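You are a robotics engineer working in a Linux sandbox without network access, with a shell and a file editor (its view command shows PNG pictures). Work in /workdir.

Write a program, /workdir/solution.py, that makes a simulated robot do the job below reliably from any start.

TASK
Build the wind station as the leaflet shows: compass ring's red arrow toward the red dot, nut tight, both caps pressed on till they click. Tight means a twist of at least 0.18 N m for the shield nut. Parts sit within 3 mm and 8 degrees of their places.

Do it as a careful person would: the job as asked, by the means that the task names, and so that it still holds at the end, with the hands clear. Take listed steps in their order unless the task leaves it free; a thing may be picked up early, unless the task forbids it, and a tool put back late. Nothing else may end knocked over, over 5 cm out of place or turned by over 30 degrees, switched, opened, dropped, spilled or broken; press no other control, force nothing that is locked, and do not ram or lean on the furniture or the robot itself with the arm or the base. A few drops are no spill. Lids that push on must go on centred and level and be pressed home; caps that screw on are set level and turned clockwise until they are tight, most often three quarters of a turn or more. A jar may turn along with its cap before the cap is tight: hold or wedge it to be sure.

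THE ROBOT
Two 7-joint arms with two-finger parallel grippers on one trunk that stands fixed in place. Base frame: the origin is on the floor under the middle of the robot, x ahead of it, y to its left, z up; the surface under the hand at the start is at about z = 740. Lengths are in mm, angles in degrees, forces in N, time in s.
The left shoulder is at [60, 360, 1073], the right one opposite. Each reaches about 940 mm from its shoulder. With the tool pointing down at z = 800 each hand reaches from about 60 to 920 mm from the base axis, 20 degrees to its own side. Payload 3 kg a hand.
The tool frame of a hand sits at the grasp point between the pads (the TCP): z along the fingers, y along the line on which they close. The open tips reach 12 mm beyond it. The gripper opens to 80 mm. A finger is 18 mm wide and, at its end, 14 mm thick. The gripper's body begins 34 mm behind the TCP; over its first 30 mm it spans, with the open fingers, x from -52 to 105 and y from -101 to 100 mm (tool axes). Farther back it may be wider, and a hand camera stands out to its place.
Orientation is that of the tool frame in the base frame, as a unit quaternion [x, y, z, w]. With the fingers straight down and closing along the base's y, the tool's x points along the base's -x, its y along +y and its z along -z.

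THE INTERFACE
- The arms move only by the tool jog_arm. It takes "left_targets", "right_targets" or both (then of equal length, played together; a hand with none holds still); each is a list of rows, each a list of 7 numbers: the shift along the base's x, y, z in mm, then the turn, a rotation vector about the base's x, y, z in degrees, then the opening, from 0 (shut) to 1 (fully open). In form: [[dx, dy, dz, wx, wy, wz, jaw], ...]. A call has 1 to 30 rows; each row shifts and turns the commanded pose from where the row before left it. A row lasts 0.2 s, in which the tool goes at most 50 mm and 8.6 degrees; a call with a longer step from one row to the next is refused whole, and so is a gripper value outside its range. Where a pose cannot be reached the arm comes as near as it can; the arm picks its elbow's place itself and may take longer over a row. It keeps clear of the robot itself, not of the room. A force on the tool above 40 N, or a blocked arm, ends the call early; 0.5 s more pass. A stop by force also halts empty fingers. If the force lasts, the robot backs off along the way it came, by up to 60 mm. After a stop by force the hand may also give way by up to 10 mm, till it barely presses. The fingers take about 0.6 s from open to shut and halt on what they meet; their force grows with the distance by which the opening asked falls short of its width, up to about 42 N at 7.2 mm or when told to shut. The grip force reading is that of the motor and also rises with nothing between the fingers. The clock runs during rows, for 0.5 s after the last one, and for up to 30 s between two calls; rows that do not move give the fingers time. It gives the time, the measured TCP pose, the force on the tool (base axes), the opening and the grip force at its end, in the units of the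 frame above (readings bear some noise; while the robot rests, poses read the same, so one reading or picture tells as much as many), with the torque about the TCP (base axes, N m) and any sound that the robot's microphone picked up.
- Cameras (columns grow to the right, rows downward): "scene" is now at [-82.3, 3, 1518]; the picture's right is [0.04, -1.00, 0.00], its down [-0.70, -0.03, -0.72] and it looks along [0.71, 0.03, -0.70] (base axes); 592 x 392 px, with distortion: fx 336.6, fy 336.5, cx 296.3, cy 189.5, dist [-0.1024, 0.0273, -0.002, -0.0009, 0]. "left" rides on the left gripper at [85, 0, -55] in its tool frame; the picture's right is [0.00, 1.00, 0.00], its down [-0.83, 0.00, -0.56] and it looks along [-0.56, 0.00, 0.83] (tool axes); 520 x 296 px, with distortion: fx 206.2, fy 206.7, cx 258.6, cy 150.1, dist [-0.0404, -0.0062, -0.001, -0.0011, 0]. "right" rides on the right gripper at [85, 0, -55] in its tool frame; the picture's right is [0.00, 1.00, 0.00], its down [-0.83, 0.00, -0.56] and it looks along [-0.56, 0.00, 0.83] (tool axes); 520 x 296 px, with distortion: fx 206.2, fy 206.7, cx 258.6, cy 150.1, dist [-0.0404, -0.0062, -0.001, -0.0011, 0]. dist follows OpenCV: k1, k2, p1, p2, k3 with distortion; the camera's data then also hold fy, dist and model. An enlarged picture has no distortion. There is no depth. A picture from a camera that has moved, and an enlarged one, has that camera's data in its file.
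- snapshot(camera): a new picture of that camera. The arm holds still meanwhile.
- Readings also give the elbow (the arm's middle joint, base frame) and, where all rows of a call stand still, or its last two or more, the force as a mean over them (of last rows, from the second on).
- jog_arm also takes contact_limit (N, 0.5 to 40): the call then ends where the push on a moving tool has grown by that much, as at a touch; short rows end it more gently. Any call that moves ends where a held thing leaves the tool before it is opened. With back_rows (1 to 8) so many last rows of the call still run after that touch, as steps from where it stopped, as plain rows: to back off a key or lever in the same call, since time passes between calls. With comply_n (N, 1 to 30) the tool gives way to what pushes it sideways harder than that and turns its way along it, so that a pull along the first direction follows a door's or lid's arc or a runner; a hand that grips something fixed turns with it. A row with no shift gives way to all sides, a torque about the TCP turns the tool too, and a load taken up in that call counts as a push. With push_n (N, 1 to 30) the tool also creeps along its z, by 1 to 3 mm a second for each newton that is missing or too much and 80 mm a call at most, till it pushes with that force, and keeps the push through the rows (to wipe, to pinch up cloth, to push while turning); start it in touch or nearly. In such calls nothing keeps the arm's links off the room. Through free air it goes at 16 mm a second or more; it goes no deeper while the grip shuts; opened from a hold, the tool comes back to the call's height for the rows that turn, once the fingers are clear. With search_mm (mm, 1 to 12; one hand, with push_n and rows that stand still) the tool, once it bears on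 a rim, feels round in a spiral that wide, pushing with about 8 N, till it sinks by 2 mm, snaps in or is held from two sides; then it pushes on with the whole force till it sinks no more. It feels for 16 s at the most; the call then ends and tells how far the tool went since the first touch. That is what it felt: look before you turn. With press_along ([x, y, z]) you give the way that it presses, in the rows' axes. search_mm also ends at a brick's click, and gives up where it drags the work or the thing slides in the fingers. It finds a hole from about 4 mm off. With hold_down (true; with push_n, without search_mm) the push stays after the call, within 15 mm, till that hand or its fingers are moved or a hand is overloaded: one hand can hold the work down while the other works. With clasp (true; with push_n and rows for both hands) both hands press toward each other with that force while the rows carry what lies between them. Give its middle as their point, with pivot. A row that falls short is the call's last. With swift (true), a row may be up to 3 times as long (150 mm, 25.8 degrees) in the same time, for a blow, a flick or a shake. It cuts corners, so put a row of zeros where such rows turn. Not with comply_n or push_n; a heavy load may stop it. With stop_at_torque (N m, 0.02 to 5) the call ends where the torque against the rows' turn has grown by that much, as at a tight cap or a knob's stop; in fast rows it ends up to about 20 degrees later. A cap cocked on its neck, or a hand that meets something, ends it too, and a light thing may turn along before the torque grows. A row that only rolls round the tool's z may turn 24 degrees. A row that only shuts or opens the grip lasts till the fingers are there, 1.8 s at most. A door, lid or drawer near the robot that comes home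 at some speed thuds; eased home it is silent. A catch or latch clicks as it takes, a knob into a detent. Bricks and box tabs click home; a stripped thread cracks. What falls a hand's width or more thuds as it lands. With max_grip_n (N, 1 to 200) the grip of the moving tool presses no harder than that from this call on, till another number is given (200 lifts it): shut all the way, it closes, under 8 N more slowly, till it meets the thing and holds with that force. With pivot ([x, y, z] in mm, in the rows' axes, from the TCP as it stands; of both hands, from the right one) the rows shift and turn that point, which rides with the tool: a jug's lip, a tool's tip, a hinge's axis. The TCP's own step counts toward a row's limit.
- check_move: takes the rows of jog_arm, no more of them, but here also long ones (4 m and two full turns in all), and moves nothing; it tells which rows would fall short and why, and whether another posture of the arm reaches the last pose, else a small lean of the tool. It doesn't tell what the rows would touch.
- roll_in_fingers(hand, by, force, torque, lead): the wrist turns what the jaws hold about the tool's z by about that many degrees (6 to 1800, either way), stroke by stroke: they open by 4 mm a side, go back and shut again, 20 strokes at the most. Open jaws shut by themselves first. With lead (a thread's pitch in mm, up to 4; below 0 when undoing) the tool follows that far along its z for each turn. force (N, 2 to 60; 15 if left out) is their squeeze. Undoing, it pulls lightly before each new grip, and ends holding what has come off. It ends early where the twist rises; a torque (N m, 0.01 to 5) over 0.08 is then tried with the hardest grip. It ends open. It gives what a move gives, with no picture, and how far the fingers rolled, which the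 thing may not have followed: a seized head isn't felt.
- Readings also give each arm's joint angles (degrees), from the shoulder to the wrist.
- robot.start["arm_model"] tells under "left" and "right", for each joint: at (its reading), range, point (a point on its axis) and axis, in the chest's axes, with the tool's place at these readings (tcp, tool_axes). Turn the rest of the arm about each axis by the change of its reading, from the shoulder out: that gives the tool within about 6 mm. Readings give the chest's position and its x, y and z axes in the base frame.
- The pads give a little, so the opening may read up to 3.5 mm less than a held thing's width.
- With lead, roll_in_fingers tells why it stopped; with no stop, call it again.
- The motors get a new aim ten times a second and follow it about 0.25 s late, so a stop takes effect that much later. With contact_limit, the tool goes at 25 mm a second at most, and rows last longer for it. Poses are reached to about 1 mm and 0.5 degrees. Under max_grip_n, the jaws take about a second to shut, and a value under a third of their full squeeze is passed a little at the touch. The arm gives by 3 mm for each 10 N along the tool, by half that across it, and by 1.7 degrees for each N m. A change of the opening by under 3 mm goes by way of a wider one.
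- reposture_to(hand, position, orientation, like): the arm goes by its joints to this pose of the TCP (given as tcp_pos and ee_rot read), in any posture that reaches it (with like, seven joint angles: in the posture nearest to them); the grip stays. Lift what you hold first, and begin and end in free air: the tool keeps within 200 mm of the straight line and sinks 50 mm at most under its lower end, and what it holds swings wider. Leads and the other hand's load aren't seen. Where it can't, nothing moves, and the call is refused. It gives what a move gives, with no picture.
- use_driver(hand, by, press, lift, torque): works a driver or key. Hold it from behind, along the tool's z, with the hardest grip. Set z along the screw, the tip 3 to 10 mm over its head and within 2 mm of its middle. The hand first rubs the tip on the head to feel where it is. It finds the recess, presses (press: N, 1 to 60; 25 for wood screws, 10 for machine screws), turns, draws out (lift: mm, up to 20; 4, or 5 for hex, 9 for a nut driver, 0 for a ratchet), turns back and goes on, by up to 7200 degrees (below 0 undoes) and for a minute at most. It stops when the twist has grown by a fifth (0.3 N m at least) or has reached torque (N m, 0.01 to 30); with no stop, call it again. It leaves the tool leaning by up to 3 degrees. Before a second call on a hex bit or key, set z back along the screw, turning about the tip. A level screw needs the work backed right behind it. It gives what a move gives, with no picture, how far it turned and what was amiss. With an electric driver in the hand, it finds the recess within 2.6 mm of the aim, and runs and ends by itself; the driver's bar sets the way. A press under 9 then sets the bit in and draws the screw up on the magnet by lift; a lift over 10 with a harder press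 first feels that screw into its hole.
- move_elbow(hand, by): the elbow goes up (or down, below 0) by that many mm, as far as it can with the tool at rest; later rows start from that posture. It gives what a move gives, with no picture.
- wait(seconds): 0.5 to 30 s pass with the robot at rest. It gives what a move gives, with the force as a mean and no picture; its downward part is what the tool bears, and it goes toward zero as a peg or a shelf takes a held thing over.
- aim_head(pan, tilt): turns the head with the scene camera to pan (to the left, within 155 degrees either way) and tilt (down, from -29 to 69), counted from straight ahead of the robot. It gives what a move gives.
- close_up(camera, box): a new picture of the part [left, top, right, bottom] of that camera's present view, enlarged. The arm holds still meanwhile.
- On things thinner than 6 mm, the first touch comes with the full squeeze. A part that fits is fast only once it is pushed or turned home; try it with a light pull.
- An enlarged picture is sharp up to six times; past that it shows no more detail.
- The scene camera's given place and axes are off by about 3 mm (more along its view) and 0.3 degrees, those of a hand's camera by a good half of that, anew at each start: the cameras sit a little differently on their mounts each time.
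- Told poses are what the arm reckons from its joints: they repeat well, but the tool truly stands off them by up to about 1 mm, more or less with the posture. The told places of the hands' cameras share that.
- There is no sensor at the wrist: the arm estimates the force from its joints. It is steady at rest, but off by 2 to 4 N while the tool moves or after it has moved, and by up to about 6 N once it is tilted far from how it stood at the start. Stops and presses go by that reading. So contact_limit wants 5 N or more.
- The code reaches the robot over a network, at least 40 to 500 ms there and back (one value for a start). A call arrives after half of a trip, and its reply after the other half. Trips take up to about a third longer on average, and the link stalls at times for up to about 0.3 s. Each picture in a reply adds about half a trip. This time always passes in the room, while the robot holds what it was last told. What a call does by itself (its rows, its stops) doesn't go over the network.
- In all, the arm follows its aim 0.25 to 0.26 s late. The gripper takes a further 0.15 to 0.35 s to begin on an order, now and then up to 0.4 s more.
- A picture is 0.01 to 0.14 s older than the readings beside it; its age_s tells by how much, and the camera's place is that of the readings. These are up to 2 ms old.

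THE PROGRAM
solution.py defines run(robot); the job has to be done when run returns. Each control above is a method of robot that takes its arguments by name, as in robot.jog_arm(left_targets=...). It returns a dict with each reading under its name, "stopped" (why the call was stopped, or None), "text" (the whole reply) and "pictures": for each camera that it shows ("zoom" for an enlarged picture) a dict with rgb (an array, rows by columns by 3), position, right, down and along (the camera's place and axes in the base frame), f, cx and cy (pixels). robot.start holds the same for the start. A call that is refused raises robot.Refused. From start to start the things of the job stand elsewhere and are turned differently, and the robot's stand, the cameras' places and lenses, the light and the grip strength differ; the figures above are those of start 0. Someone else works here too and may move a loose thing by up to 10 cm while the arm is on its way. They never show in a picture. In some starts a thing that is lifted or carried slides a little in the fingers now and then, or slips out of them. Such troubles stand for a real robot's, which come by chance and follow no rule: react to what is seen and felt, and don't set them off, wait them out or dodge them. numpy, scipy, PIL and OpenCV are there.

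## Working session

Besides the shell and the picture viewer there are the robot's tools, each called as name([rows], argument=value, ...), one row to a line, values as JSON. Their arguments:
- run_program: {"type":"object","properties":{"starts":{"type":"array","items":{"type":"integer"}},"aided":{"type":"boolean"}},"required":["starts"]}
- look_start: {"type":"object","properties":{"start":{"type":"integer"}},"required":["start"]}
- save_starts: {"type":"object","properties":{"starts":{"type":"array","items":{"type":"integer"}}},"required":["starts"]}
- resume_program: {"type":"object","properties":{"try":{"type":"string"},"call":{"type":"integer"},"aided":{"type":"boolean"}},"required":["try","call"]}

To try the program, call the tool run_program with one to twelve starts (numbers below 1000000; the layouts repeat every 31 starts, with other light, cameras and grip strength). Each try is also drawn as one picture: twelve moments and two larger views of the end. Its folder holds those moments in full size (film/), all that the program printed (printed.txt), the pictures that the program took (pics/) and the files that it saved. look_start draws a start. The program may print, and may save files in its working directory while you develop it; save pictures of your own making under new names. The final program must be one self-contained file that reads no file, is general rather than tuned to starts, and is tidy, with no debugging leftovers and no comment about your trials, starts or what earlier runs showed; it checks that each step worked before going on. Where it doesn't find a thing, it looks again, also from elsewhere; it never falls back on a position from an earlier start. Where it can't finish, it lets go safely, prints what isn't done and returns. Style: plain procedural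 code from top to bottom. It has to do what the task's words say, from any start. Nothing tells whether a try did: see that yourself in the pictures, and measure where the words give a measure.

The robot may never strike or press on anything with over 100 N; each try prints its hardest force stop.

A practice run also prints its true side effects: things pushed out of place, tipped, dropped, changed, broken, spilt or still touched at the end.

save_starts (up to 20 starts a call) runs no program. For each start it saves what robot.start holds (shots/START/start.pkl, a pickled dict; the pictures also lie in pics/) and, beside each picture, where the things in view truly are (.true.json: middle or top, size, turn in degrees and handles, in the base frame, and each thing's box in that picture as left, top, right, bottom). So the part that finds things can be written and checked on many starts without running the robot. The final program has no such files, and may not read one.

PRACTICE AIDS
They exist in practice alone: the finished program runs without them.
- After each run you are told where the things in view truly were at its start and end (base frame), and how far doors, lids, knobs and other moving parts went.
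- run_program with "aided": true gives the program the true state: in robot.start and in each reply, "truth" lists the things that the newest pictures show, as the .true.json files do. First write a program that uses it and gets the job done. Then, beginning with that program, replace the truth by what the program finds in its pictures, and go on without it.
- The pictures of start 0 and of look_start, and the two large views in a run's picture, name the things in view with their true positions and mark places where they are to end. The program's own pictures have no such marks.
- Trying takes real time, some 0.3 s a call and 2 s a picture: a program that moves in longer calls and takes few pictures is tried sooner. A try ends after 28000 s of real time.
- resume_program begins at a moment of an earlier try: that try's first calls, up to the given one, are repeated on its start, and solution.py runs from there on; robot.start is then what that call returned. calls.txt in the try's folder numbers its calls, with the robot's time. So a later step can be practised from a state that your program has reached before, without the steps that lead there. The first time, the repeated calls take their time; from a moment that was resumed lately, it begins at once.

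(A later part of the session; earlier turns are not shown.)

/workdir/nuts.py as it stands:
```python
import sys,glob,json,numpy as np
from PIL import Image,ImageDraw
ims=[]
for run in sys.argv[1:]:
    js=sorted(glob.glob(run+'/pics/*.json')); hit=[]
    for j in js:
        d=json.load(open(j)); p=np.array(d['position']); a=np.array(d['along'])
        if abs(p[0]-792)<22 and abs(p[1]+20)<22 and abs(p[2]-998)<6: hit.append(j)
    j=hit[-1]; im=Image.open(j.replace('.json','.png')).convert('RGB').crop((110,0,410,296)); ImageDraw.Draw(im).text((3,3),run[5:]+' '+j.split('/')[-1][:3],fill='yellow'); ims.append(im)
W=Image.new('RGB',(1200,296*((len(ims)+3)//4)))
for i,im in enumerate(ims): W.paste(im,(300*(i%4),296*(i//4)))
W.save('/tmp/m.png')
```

run_program(starts=[24,25,26,27,28,29,30,301,412,523,634,745])

```text
start 24: the program ran to its end; ended at 960 s after 453 calls; force stops 0; side effects: none; picture: runs/039_start24/film.png
truly, at the start (base frame, mm): spindle bearing middle [630.0, 60.0, 753.0], turned -86.0 degrees; spindle bearing middle [633.0, 10.0, 753.0], turned -86.0 degrees; rotor hub middle [695.0, 166.0, 752.0], turned -101.0 degrees; wind scoop middle [714.0, 282.0, 775.0], turned 117.0 degrees; wind scoop middle [781.0, 316.0, 775.0], turned 117.0 degrees; wind scoop middle [848.0, 350.0, 775.0], turned 117.0 degrees; compass ring middle [643.0, -182.0, 745.0], turned -71.0 degrees; vane hub middle [651.0, -275.0, 752.0], turned -92.0 degrees; vane tail middle [904.0, -347.0, 785.0], turned -60.0 degrees; vane pointer middle [846.0, -367.0, 768.0], turned -60.0 degrees; shield plate middle [731.0, 65.0, 751.0], turned -90.0 degrees; shield plate middle [720.0, -14.0, 751.0], turned -90.0 degrees; shield plate middle [739.0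, -94.0, 751.0], turned -89.0 degrees; shield roof middle [724.0, -310.0, 751.0], turned -92.0 degrees; spindle cap middle [636.0, -40.0, 758.0], turned -86.0 degrees; spindle cap middle [640.0, -90.0, 758.0], turned -86.0 degrees
truly, at the end (base frame, mm): spindle bearing middle [823.0, 100.0, 809.0], turned -69.0 degrees; spindle bearing middle [826.0, -170.0, 809.0], turned -124.0 degrees; rotor hub middle [827.0, 102.0, 825.0], turned 30.0 degrees; wind scoop middle [875.0, 122.0, 836.0], turned 30.0 degrees; wind scoop middle [777.0, 134.0, 836.0], turned 150.0 degrees; wind scoop middle [817.0, 43.0, 836.0], turned -90.0 degrees; compass ring middle [826.0, -170.0, 783.0], turned 91.0 degrees; vane hub middle [826.0, -170.0, 825.0], turned -91.0 degrees; vane tail middle [826.0, -229.0, 846.0], turned -91.0 degrees; vane pointer middle [827.0, -124.0, 829.0], turned 89.0 degrees; shield plate middle [824.0, -35.0, 812.0], turned -100.0 degrees; shield plate middle [824.0, -35.0, 794.0], turned -104.0 degrees; shield plate middle [824.0, -35.0, 776.0], turned -89.0 degrees; shield roof middle [824.0, -35.0, 830.0], turned -76.0 degrees; spindle cap middle [823.0, 100.0, 846.0], turned -71.0 degrees; spindle cap middle [826.0, -170.0, 846.0], turned -71.0 degrees
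The nut is tight: it stands fast under 0.49 N m.
A cap has clicked home.
A cap has clicked home.
The wind station is built.

start 25: the program ran to its end; ended at 1035 s after 434 calls; force stops 0; side effects: none; picture: runs/039_start25/film.png
truly, at the start (base frame, mm): spindle bearing middle [644.0, 37.0, 753.0], turned -103.0 degrees; spindle bearing middle [633.0, -12.0, 753.0], turned -103.0 degrees; rotor hub middle [631.0, 180.0, 752.0], turned -62.0 degrees; wind scoop middle [677.0, 299.0, 775.0], turned 91.0 degrees; wind scoop middle [752.0, 300.0, 775.0], turned 91.0 degrees; wind scoop middle [827.0, 302.0, 775.0], turned 91.0 degrees; compass ring middle [650.0, -195.0, 745.0], turned -55.0 degrees; vane hub middle [640.0, -310.0, 752.0], turned -102.0 degrees; vane tail middle [828.0, -387.0, 785.0], turned -83.0 degrees; vane pointer middle [767.0, -382.0, 768.0], turned -83.0 degrees; shield plate middle [726.0, 79.0, 751.0], turned -85.0 degrees; shield plate middle [725.0, -30.0, 751.0], turned -90.0 degrees; shield plate middle [733.0, -170.0, 751.0], turned -77.0 degrees; shield roof middle [827.0, -271.0, 751.0], turned -97.0 degrees; spindle cap middle [622.0, -60.0, 758.0], turned -103.0 degrees; spindle cap middle [611.0, -109.0, 758.0], turned -103.0 degrees
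truly, at the end (base frame, mm): spindle bearing middle [831.0, 102.0, 809.0], turned -74.0 degrees; spindle bearing middle [830.0, -168.0, 809.0], turned -126.0 degrees; rotor hub middle [827.0, 105.0, 825.0], turned 148.0 degrees; wind scoop middle [884.0, 123.0, 836.0], turned 28.0 degrees; wind scoop middle [786.0, 138.0, 836.0], turned 148.0 degrees; wind scoop middle [822.0, 46.0, 836.0], turned -92.0 degrees; compass ring middle [830.0, -167.0, 783.0], turned 90.0 degrees; vane hub middle [830.0, -168.0, 825.0], turned -90.0 degrees; vane tail middle [831.0, -226.0, 846.0], turned -90.0 degrees; vane pointer middle [830.0, -122.0, 829.0], turned 90.0 degrees; shield plate middle [831.0, -33.0, 812.0], turned -95.0 degrees; shield plate middle [831.0, -33.0, 794.0], turned -90.0 degrees; shield plate middle [831.0, -33.0, 776.0], turned -77.0 degrees; shield roof middle [831.0, -33.0, 830.0], turned -170.0 degrees; spindle cap middle [831.0, 102.0, 846.0], turned -88.0 degrees; spindle cap middle [830.0, -168.0, 846.0], turned -118.0 degrees
The nut is tight: it stands fast under 0.60 N m.
A cap has clicked home.
A cap has clicked home.
The wind station is built.

start 26: the program ran to its end; ended at 978 s after 452 calls; force stops 0; side effects: none; picture: runs/039_start26/film.png
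truly, at the start (base frame, mm): spindle bearing middle [604.0, 68.0, 753.0], turned -92.0 degrees; spindle bearing middle [603.0, 18.0, 753.0], turned -92.0 degrees; rotor hub middle [641.0, 154.0, 752.0], turned -119.0 degrees; wind scoop middle [785.0, 362.0, 775.0], turned 52.0 degrees; wind scoop middle [844.0, 316.0, 775.0], turned 52.0 degrees; wind scoop middle [903.0, 270.0, 775.0], turned 52.0 degrees; compass ring middle [647.0, -183.0, 745.0], turned -57.0 degrees; vane hub middle [607.0, -313.0, 752.0], turned -109.0 degrees; vane tail middle [919.0, -391.0, 785.0], turned -71.0 degrees; vane pointer middle [859.0, -399.0, 768.0], turned -71.0 degrees; shield plate middle [713.0, 59.0, 751.0], turned -85.0 degrees; shield plate middle [729.0, -27.0, 751.0], turned -82.0 degrees; shield plate middle [732.0, -128.0, 751.0], turned -89.0 degrees; shield roof middle [696.0, -288.0, 751.0], turned -85.0 degrees; spindle cap middle [601.0, -32.0, 758.0], turned -92.0 degrees; spindle cap middle [600.0, -82.0, 758.0], turned -92.0 degrees
truly, at the end (base frame, mm): spindle bearing middle [830.0, 102.0, 809.0], turned -84.0 degrees; spindle bearing middle [829.0, -168.0, 809.0], turned -127.0 degrees; rotor hub middle [830.0, 97.0, 825.0], turned -90.0 degrees; wind scoop middle [882.0, 125.0, 836.0], turned 30.0 degrees; wind scoop middle [823.0, 45.0, 836.0], turned -90.0 degrees; wind scoop middle [783.0, 135.0, 836.0], turned 150.0 degrees; compass ring middle [829.0, -168.0, 783.0], turned 90.0 degrees; vane hub middle [829.0, -168.0, 825.0], turned -90.0 degrees; vane tail middle [830.0, -227.0, 846.0], turned -90.0 degrees; vane pointer middle [829.0, -122.0, 829.0], turned 90.0 degrees; shield plate middle [829.0, -33.0, 812.0], turned -100.0 degrees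; shield plate middle [829.0, -33.0, 794.0], turned -82.0 degrees; shield plate middle [829.0, -33.0, 776.0], turned -89.0 degrees; shield roof middle [829.0, -33.0, 830.0], turned -70.0 degrees; spindle cap middle [830.0, 102.0, 846.0], turned -77.0 degrees; spindle cap middle [829.0, -168.0, 846.0], turned -77.0 degrees
Trouble with the second plate: the shield plate is not where it was
The nut is tight: it stands fast under 0.69 N m.
A cap has clicked home.
A cap has clicked home.
The wind station is built.

start 27: the program ran to its end; ended at 1027 s after 511 calls; force stops 0; side effects: none; picture: runs/039_start27/film.png
truly, at the start (base frame, mm): spindle bearing middle [645.0, 64.0, 753.0], turned -103.0 degrees; spindle bearing middle [634.0, 15.0, 753.0], turned -103.0 degrees; rotor hub middle [719.0, 144.0, 752.0], turned -86.0 degrees; wind scoop middle [699.0, 280.0, 775.0], turned 114.0 degrees; wind scoop middle [768.0, 311.0, 775.0], turned 114.0 degrees; wind scoop middle [836.0, 342.0, 775.0], turned 114.0 degrees; compass ring middle [639.0, -194.0, 745.0], turned -57.0 degrees; vane hub middle [641.0, -290.0, 752.0], turned -95.0 degrees; vane tail middle [890.0, -295.0, 785.0], turned -67.0 degrees; vane pointer middle [830.0, -307.0, 768.0], turned -67.0 degrees; shield plate middle [724.0, 50.0, 751.0], turned -97.0 degrees; shield plate middle [729.0, -39.0, 751.0], turned -91.0 degrees; shield plate middle [730.0, -147.0, 751.0], turned -91.0 degrees; shield roof middle [736.0, -262.0, 751.0], turned -88.0 degrees; spindle cap middle [623.0, -33.0, 758.0], turned -103.0 degrees; spindle cap middle [612.0, -82.0, 758.0], turned -103.0 degrees
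truly, at the end (base frame, mm): spindle bearing middle [829.0, 102.0, 809.0], turned -96.0 degrees; spindle bearing middle [829.0, -168.0, 809.0], turned -122.0 degrees; rotor hub middle [825.0, 104.0, 825.0], turned 151.0 degrees; wind scoop middle [881.0, 126.0, 836.0], turned 31.0 degrees; wind scoop middle [783.0, 135.0, 836.0], turned 151.0 degrees; wind scoop middle [823.0, 45.0, 836.0], turned -89.0 degrees; compass ring middle [828.0, -168.0, 783.0], turned 90.0 degrees; vane hub middle [829.0, -168.0, 825.0], turned -90.0 degrees; vane tail middle [829.0, -226.0, 846.0], turned -90.0 degrees; vane pointer middle [829.0, -121.0, 829.0], turned 90.0 degrees; shield plate middle [828.0, -32.0, 812.0], turned -113.0 degrees; shield plate middle [828.0, -33.0, 794.0], turned -92.0 degrees; shield plate middle [828.0, -32.0, 776.0], turned -91.0 degrees; shield roof middle [828.0, -32.0, 830.0], turned -74.0 degrees; spindle cap middle [829.0, 102.0, 846.0], turned -87.0 degrees; spindle cap middle [828.0, -168.0, 846.0], turned -118.0 degrees
The nut is tight: it stands fast under 0.50 N m.
A cap has clicked home.
A cap has clicked home.
The wind station is built.

start 28: the program ran to its end; ended at 1087 s after 463 calls; force stops 0; side effects: none; picture: runs/039_start28/film.png
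truly, at the start (base frame, mm): spindle bearing middle [628.0, 48.0, 753.0], turned -87.0 degrees; spindle bearing middle [630.0, -1.0, 753.0], turned -87.0 degrees; rotor hub middle [629.0, 178.0, 752.0], turned -86.0 degrees; wind scoop middle [656.0, 343.0, 775.0], turned 72.0 degrees; wind scoop middle [727.0, 319.0, 775.0], turned 72.0 degrees; wind scoop middle [799.0, 296.0, 775.0], turned 72.0 degrees; compass ring middle [649.0, -184.0, 745.0], turned -58.0 degrees; vane hub middle [585.0, -283.0, 752.0], turned -84.0 degrees; vane tail middle [946.0, -319.0, 785.0], turned -58.0 degrees; vane pointer middle [889.0, -341.0, 768.0], turned -58.0 degrees; shield plate middle [719.0, 84.0, 751.0], turned -116.0 degrees; shield plate middle [710.0, -38.0, 751.0], turned -84.0 degrees; shield plate middle [732.0, -122.0, 751.0], turned -85.0 degrees; shield roof middle [769.0, -264.0, 751.0], turned -105.0 degrees; spindle cap middle [633.0, -51.0, 758.0], turned -87.0 degrees; spindle cap middle [636.0, -101.0, 758.0], turned -87.0 degrees
truly, at the end (base frame, mm): spindle bearing middle [826.0, 99.0, 809.0], turned -68.0 degrees; spindle bearing middle [826.0, -170.0, 809.0], turned -32.0 degrees; rotor hub middle [822.0, 102.0, 825.0], turned 151.0 degrees; wind scoop middle [878.0, 123.0, 836.0], turned 31.0 degrees; wind scoop middle [780.0, 132.0, 836.0], turned 151.0 degrees; wind scoop middle [820.0, 43.0, 836.0], turned -89.0 degrees; compass ring middle [827.0, -170.0, 783.0], turned 90.0 degrees; vane hub middle [827.0, -171.0, 825.0], turned -90.0 degrees; vane tail middle [827.0, -229.0, 846.0], turned -90.0 degrees; vane pointer middle [827.0, -124.0, 829.0], turned 89.0 degrees; shield plate middle [826.0, -35.0, 812.0], turned -132.0 degrees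; shield plate middle [826.0, -35.0, 794.0], turned -84.0 degrees; shield plate middle [826.0, -35.0, 776.0], turned -85.0 degrees; shield roof middle [826.0, -35.0, 830.0], turned -91.0 degrees; spindle cap middle [826.0, 100.0, 846.0], turned -72.0 degrees; spindle cap middle [826.0, -170.0, 846.0], turned -42.0 degrees
Trouble with the second plate: the shield plate is not where it was
The nut is tight: it stands fast under 0.47 N m.
A cap has clicked home.
A cap has clicked home.
The wind station is built.

start 29: the program ran to its end; ended at 1009 s after 465 calls; force stops 0; side effects: none; picture: runs/039_start29/film.png
truly, at the start (base frame, mm): spindle bearing middle [633.0, 74.0, 753.0], turned -98.0 degrees; spindle bearing middle [626.0, 24.0, 753.0], turned -98.0 degrees; rotor hub middle [715.0, 202.0, 752.0], turned -92.0 degrees; wind scoop middle [769.0, 354.0, 775.0], turned 73.0 degrees; wind scoop middle [841.0, 333.0, 775.0], turned 73.0 degrees; wind scoop middle [913.0, 311.0, 775.0], turned 73.0 degrees; compass ring middle [634.0, -171.0, 745.0], turned -35.0 degrees; vane hub middle [616.0, -285.0, 752.0], turned -74.0 degrees; vane tail middle [819.0, -416.0, 785.0], turned -93.0 degrees; vane pointer middle [760.0, -401.0, 768.0], turned -93.0 degrees; shield plate middle [733.0, 92.0, 751.0], turned -94.0 degrees; shield plate middle [738.0, -9.0, 751.0], turned -88.0 degrees; shield plate middle [723.0, -94.0, 751.0], turned -80.0 degrees; shield roof middle [779.0, -259.0, 751.0], turned -101.0 degrees; spindle cap middle [619.0, -25.0, 758.0], turned -98.0 degrees; spindle cap middle [612.0, -75.0, 758.0], turned -98.0 degrees
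truly, at the end (base frame, mm): spindle bearing middle [830.0, 102.0, 809.0], turned -95.0 degrees; spindle bearing middle [829.0, -169.0, 809.0], turned -135.0 degrees; rotor hub middle [834.0, 104.0, 825.0], turned 30.0 degrees; wind scoop middle [882.0, 124.0, 836.0], turned 30.0 degrees; wind scoop middle [784.0, 135.0, 836.0], turned 150.0 degrees; wind scoop middle [824.0, 45.0, 836.0], turned -90.0 degrees; compass ring middle [829.0, -168.0, 783.0], turned 90.0 degrees; vane hub middle [829.0, -169.0, 825.0], turned -91.0 degrees; vane tail middle [829.0, -227.0, 846.0], turned -91.0 degrees; vane pointer middle [830.0, -122.0, 829.0], turned 89.0 degrees; shield plate middle [830.0, -33.0, 812.0], turned -109.0 degrees; shield plate middle [830.0, -34.0, 794.0], turned -89.0 degrees; shield plate middle [830.0, -33.0, 776.0], turned -80.0 degrees; shield roof middle [830.0, -33.0, 830.0], turned -91.0 degrees; spindle cap middle [830.0, 102.0, 846.0], turned -83.0 degrees; spindle cap middle [829.0, -168.0, 846.0], turned -39.0 degrees
The nut is tight: it stands fast under 0.43 N m.
A cap has clicked home.
A cap has clicked home.
The wind station is built.

start 30: the program ran to its end; ended at 1028 s after 516 calls; force stops 0; side effects: none; picture: runs/039_start30/film.png
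truly, at the start (base frame, mm): spindle bearing middle [602.0, 66.0, 753.0], turned -75.0 degrees; spindle bearing middle [615.0, 18.0, 753.0], turned -75.0 degrees; rotor hub middle [636.0, 174.0, 752.0], turned -80.0 degrees; wind scoop middle [772.0, 316.0, 775.0], turned 93.0 degrees; wind scoop middle [847.0, 319.0, 775.0], turned 93.0 degrees; wind scoop middle [922.0, 323.0, 775.0], turned 93.0 degrees; compass ring middle [624.0, -183.0, 745.0], turned -67.0 degrees; vane hub middle [664.0, -285.0, 752.0], turned -75.0 degrees; vane tail middle [850.0, -390.0, 785.0], turned -82.0 degrees; vane pointer middle [789.0, -387.0, 768.0], turned -82.0 degrees; shield plate middle [724.0, 124.0, 751.0], turned -103.0 degrees; shield plate middle [732.0, -45.0, 751.0], turned -88.0 degrees; shield plate middle [729.0, -140.0, 751.0], turned -84.0 degrees; shield roof middle [804.0, -266.0, 751.0], turned -73.0 degrees; spindle cap middle [628.0, -31.0, 758.0], turned -75.0 degrees; spindle cap middle [641.0, -79.0, 758.0], turned -75.0 degrees
truly, at the end (base frame, mm): spindle bearing middle [829.0, 103.0, 809.0], turned -68.0 degrees; spindle bearing middle [829.0, -167.0, 809.0], turned -37.0 degrees; rotor hub middle [834.0, 105.0, 825.0], turned 28.0 degrees; wind scoop middle [882.0, 123.0, 836.0], turned 28.0 degrees; wind scoop middle [821.0, 46.0, 836.0], turned -92.0 degrees; wind scoop middle [785.0, 138.0, 836.0], turned 148.0 degrees; compass ring middle [829.0, -167.0, 783.0], turned 90.0 degrees; vane hub middle [829.0, -167.0, 825.0], turned -91.0 degrees; vane tail middle [829.0, -226.0, 846.0], turned -90.0 degrees; vane pointer middle [830.0, -121.0, 829.0], turned 89.0 degrees; shield plate middle [829.0, -32.0, 812.0], turned -123.0 degrees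; shield plate middle [829.0, -32.0, 794.0], turned -89.0 degrees; shield plate middle [829.0, -32.0, 776.0], turned -85.0 degrees; shield roof middle [829.0, -32.0, 830.0], turned -74.0 degrees; spindle cap middle [829.0, 103.0, 846.0], turned -61.0 degrees; spindle cap middle [829.0, -167.0, 846.0], turned -75.0 degrees
The nut is tight: it stands fast under 0.65 N m.
Trouble with the compass ring: a move of the right hand was stopped in row 7 (right hand): the held thing left the tool; the commanded pose is now the measured one
A cap has clicked home.
A cap has clicked home.
The wind station is built.

start 301: the program ran to its end; ended at 1247 s after 540 calls; force stops 0; side effects: none; picture: runs/039_start301/film.png
truly, at the start (base frame, mm): spindle bearing middle [615.0, 58.0, 753.0], turned -85.0 degrees; spindle bearing middle [619.0, 8.0, 753.0], turned -85.0 degrees; rotor hub middle [689.0, 170.0, 752.0], turned -91.0 degrees; wind scoop middle [637.0, 271.0, 775.0], turned 92.0 degrees; wind scoop middle [712.0, 273.0, 775.0], turned 91.0 degrees; wind scoop middle [787.0, 275.0, 775.0], turned 91.0 degrees; compass ring middle [638.0, -188.0, 745.0], turned -68.0 degrees; vane hub middle [645.0, -344.0, 752.0], turned -109.0 degrees; vane tail middle [954.0, -375.0, 785.0], turned -80.0 degrees; vane pointer middle [893.0, -374.0, 768.0], turned -80.0 degrees; shield plate middle [704.0, 71.0, 751.0], turned -87.0 degrees; shield plate middle [732.0, -43.0, 751.0], turned -90.0 degrees; shield plate middle [730.0, -163.0, 751.0], turned -89.0 degrees; shield roof middle [801.0, -318.0, 751.0], turned -72.0 degrees; spindle cap middle [623.0, -42.0, 758.0], turned -85.0 degrees; spindle cap middle [628.0, -92.0, 758.0], turned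 -85.0 degrees
truly, at the end (base frame, mm): spindle bearing middle [833.0, 104.0, 809.0], turned -68.0 degrees; spindle bearing middle [832.0, -166.0, 809.0], turned -121.0 degrees; rotor hub middle [838.0, 107.0, 825.0], turned 28.0 degrees; wind scoop middle [886.0, 126.0, 836.0], turned 28.0 degrees; wind scoop middle [788.0, 139.0, 836.0], turned 148.0 degrees; wind scoop middle [825.0, 48.0, 836.0], turned -92.0 degrees; compass ring middle [833.0, -165.0, 783.0], turned 90.0 degrees; vane hub middle [832.0, -166.0, 825.0], turned -89.0 degrees; vane tail middle [834.0, -224.0, 846.0], turned -89.0 degrees; vane pointer middle [832.0, -119.0, 829.0], turned 91.0 degrees; shield plate middle [833.0, -31.0, 812.0], turned -96.0 degrees; shield plate middle [833.0, -31.0, 794.0], turned -91.0 degrees; shield plate middle [833.0, -31.0, 776.0], turned -91.0 degrees; shield roof middle [833.0, -31.0, 830.0], turned -57.0 degrees; spindle cap middle [833.0, 105.0, 846.0], turned -70.0 degrees; spindle cap middle [832.0, -165.0, 846.0], turned -103.0 degrees
The nut is tight: it stands fast under 0.43 N m.
A cap has clicked home.
A cap has clicked home.
The wind station is built.

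start 412: the program ran to its end; ended at 969 s after 458 calls; force stops 0; side effects: none; picture: runs/039_start412/film.png
truly, at the start (base frame, mm): spindle bearing middle [650.0, 52.0, 753.0], turned -98.0 degrees; spindle bearing middle [643.0, 2.0, 753.0], turned -98.0 degrees; rotor hub middle [638.0, 138.0, 752.0], turned -96.0 degrees; wind scoop middle [642.0, 301.0, 775.0], turned 101.0 degrees; wind scoop middle [715.0, 315.0, 775.0], turned 101.0 degrees; wind scoop middle [789.0, 330.0, 775.0], turned 101.0 degrees; compass ring middle [615.0, -193.0, 745.0], turned -58.0 degrees; vane hub middle [643.0, -285.0, 752.0], turned -126.0 degrees; vane tail middle [906.0, -284.0, 785.0], turned -58.0 degrees; vane pointer middle [848.0, -305.0, 768.0], turned -58.0 degrees; shield plate middle [727.0, 59.0, 751.0], turned -100.0 degrees; shield plate middle [727.0, -28.0, 751.0], turned -97.0 degrees; shield plate middle [723.0, -111.0, 751.0], turned -89.0 degrees; shield roof middle [751.0, -285.0, 751.0], turned -87.0 degrees; spindle cap middle [636.0, -48.0, 758.0], turned -98.0 degrees; spindle cap middle [630.0, -97.0, 758.0], turned -98.0 degrees
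truly, at the end (base frame, mm): spindle bearing middle [830.0, 102.0, 809.0], turned -81.0 degrees; spindle bearing middle [829.0, -168.0, 809.0], turned -20.0 degrees; rotor hub middle [834.0, 104.0, 825.0], turned 30.0 degrees; wind scoop middle [882.0, 124.0, 836.0], turned 30.0 degrees; wind scoop middle [784.0, 135.0, 836.0], turned 150.0 degrees; wind scoop middle [824.0, 45.0, 836.0], turned -90.0 degrees; compass ring middle [829.0, -168.0, 783.0], turned 90.0 degrees; vane hub middle [829.0, -168.0, 825.0], turned -91.0 degrees; vane tail middle [829.0, -227.0, 846.0], turned -91.0 degrees; vane pointer middle [830.0, -122.0, 829.0], turned 89.0 degrees; shield plate middle [830.0, -33.0, 812.0], turned -116.0 degrees; shield plate middle [830.0, -33.0, 794.0], turned -97.0 degrees; shield plate middle [830.0, -33.0, 776.0], turned -90.0 degrees; shield roof middle [830.0, -33.0, 830.0], turned -72.0 degrees; spindle cap middle [830.0, 102.0, 846.0], turned -83.0 degrees; spindle cap middle [829.0, -168.0, 846.0], turned -83.0 degrees
The nut is tight: it stands fast under 0.92 N m.
Trouble with the vane hub: the vane hub is not where it was
A cap has clicked home.
A cap has clicked home.
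The wind station is built.

start 523: the program ran to its end; ended at 1163 s after 607 calls; force stops 0; side effects: none; picture: runs/039_start523/film.png
truly, at the start (base frame, mm): spindle bearing middle [645.0, 64.0, 753.0], turned -103.0 degrees; spindle bearing middle [634.0, 15.0, 753.0], turned -103.0 degrees; rotor hub middle [719.0, 144.0, 752.0], turned -86.0 degrees; wind scoop middle [699.0, 280.0, 775.0], turned 114.0 degrees; wind scoop middle [768.0, 311.0, 775.0], turned 114.0 degrees; wind scoop middle [836.0, 342.0, 775.0], turned 114.0 degrees; compass ring middle [639.0, -194.0, 745.0], turned -57.0 degrees; vane hub middle [641.0, -290.0, 752.0], turned -95.0 degrees; vane tail middle [890.0, -295.0, 785.0], turned -67.0 degrees; vane pointer middle [830.0, -307.0, 768.0], turned -67.0 degrees; shield plate middle [724.0, 50.0, 751.0], turned -97.0 degrees; shield plate middle [729.0, -39.0, 751.0], turned -91.0 degrees; shield plate middle [730.0, -147.0, 751.0], turned -91.0 degrees; shield roof middle [736.0, -262.0, 751.0], turned -88.0 degrees; spindle cap middle [623.0, -33.0, 758.0], turned -103.0 degrees; spindle cap middle [612.0, -82.0, 758.0], turned -103.0 degrees
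truly, at the end (base frame, mm): spindle bearing middle [823.0, 99.0, 809.0], turned -110.0 degrees; spindle bearing middle [824.0, -171.0, 809.0], turned -128.0 degrees; rotor hub middle [819.0, 101.0, 825.0], turned 149.0 degrees; wind scoop middle [876.0, 120.0, 836.0], turned 29.0 degrees; wind scoop middle [778.0, 133.0, 836.0], turned 149.0 degrees; wind scoop middle [815.0, 42.0, 836.0], turned -91.0 degrees; compass ring middle [823.0, -171.0, 783.0], turned 90.0 degrees; vane hub middle [824.0, -172.0, 825.0], turned -90.0 degrees; vane tail middle [825.0, -230.0, 846.0], turned -90.0 degrees; vane pointer middle [824.0, -125.0, 829.0], turned 90.0 degrees; shield plate middle [823.0, -36.0, 812.0], turned -107.0 degrees; shield plate middle [823.0, -36.0, 794.0], turned -91.0 degrees; shield plate middle [823.0, -36.0, 776.0], turned -91.0 degrees; shield roof middle [823.0, -36.0, 830.0], turned -73.0 degrees; spindle cap middle [823.0, 99.0, 846.0], turned -87.0 degrees; spindle cap middle [824.0, -171.0, 846.0], turned -118.0 degrees
Trouble with the third plate: the shield plate is not where it was
The nut is tight: it stands fast under 0.62 N m.
A cap has clicked home.
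A cap has clicked home.
The wind station is built.

start 634: the program ran to its end; ended at 1155 s after 521 calls; force stops 0; side effects: none; picture: runs/039_start634/film.png
truly, at the start (base frame, mm): spindle bearing middle [614.0, 74.0, 753.0], turned -89.0 degrees; spindle bearing middle [614.0, 24.0, 753.0], turned -89.0 degrees; rotor hub middle [616.0, 175.0, 752.0], turned -91.0 degrees; wind scoop middle [698.0, 286.0, 775.0], turned 103.0 degrees; wind scoop middle [772.0, 302.0, 775.0], turned 103.0 degrees; wind scoop middle [845.0, 319.0, 775.0], turned 103.0 degrees; compass ring middle [632.0, -157.0, 745.0], turned -42.0 degrees; vane hub middle [612.0, -261.0, 752.0], turned -96.0 degrees; vane tail middle [906.0, -309.0, 785.0], turned -87.0 degrees; vane pointer middle [845.0, -301.0, 768.0], turned -87.0 degrees; shield plate middle [708.0, 56.0, 751.0], turned -95.0 degrees; shield plate middle [735.0, -29.0, 751.0], turned -87.0 degrees; shield plate middle [720.0, -116.0, 751.0], turned -81.0 degrees; shield roof middle [721.0, -274.0, 751.0], turned -107.0 degrees; spindle cap middle [615.0, -26.0, 758.0], turned -89.0 degrees; spindle cap middle [615.0, -76.0, 758.0], turned -89.0 degrees
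truly, at the end (base frame, mm): spindle bearing middle [829.0, 102.0, 809.0], turned -89.0 degrees; spindle bearing middle [829.0, -168.0, 809.0], turned -127.0 degrees; rotor hub middle [833.0, 104.0, 825.0], turned 29.0 degrees; wind scoop middle [882.0, 124.0, 836.0], turned 29.0 degrees; wind scoop middle [784.0, 136.0, 836.0], turned 149.0 degrees; wind scoop middle [822.0, 45.0, 836.0], turned -91.0 degrees; compass ring middle [828.0, -168.0, 783.0], turned 90.0 degrees; vane hub middle [829.0, -168.0, 825.0], turned -90.0 degrees; vane tail middle [829.0, -227.0, 846.0], turned -90.0 degrees; vane pointer middle [829.0, -122.0, 829.0], turned 90.0 degrees; shield plate middle [829.0, -33.0, 812.0], turned -111.0 degrees; shield plate middle [828.0, -33.0, 794.0], turned -10.0 degrees; shield plate middle [829.0, -33.0, 776.0], turned -82.0 degrees; shield roof middle [829.0, -33.0, 830.0], turned -92.0 degrees; spindle cap middle [829.0, 102.0, 846.0], turned -75.0 degrees; spindle cap middle [829.0, -168.0, 846.0], turned -75.0 degrees
Trouble with the second plate: the shield plate is not where it was
The nut is tight: it stands fast under 0.60 N m.
A cap has clicked home.
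A cap has clicked home.
Trouble with the pointer: a move of the right hand was stopped in row 8 (right hand): the held thing left the tool; the commanded pose is now the measured one
The wind station is built.

start 745: the program ran to its end; ended at 1013 s after 442 calls; force stops 0; side effects: none; picture: runs/039_start745/film.png
truly, at the start (base frame, mm): spindle bearing middle [596.0, 71.0, 753.0], turned -85.0 degrees; spindle bearing middle [600.0, 21.0, 753.0], turned -85.0 degrees; rotor hub middle [613.0, 167.0, 752.0], turned -85.0 degrees; wind scoop middle [665.0, 311.0, 775.0], turned 83.0 degrees; wind scoop middle [740.0, 302.0, 775.0], turned 83.0 degrees; wind scoop middle [814.0, 292.0, 775.0], turned 83.0 degrees; compass ring middle [629.0, -180.0, 745.0], turned -53.0 degrees; vane hub middle [772.0, -390.0, 752.0], turned -59.0 degrees; vane tail middle [928.0, -333.0, 785.0], turned -59.0 degrees; vane pointer middle [870.0, -354.0, 768.0], turned -59.0 degrees; shield plate middle [731.0, 72.0, 751.0], turned -84.0 degrees; shield plate middle [731.0, -25.0, 751.0], turned -81.0 degrees; shield plate middle [736.0, -115.0, 751.0], turned -90.0 degrees; shield roof middle [690.0, -293.0, 751.0], turned -91.0 degrees; spindle cap middle [604.0, -28.0, 758.0], turned -85.0 degrees; spindle cap middle [609.0, -78.0, 758.0], turned -85.0 degrees
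truly, at the end (base frame, mm): spindle bearing middle [830.0, 102.0, 809.0], turned -66.0 degrees; spindle bearing middle [829.0, -168.0, 809.0], turned -124.0 degrees; rotor hub middle [825.0, 105.0, 825.0], turned 149.0 degrees; wind scoop middle [882.0, 124.0, 836.0], turned 29.0 degrees; wind scoop middle [785.0, 137.0, 836.0], turned 149.0 degrees; wind scoop middle [822.0, 46.0, 836.0], turned -91.0 degrees; compass ring middle [829.0, -168.0, 783.0], turned 90.0 degrees; vane hub middle [829.0, -168.0, 825.0], turned -90.0 degrees; vane tail middle [830.0, -226.0, 846.0], turned -90.0 degrees; vane pointer middle [830.0, -121.0, 829.0], turned 90.0 degrees; shield plate middle [829.0, -33.0, 812.0], turned -56.0 degrees; shield plate middle [829.0, -33.0, 794.0], turned -81.0 degrees; shield plate middle [829.0, -33.0, 776.0], turned -90.0 degrees; shield roof middle [829.0, -33.0, 830.0], turned -76.0 degrees; spindle cap middle [830.0, 102.0, 846.0], turned -70.0 degrees; spindle cap middle [829.0, -168.0, 846.0], turned -40.0 degrees
Trouble with the third plate: the shield plate is not where it was
The nut is tight: it stands fast under 0.42 N m.
A cap has clicked home.
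A cap has clicked home.
The wind station is built.
```

```bash
cd /workdir && python3 nuts.py runs/039_start* && cp /tmp/m.png /tmp/nuts39.png; cp solution.py solution_039.py
```

```text
(no output)
```

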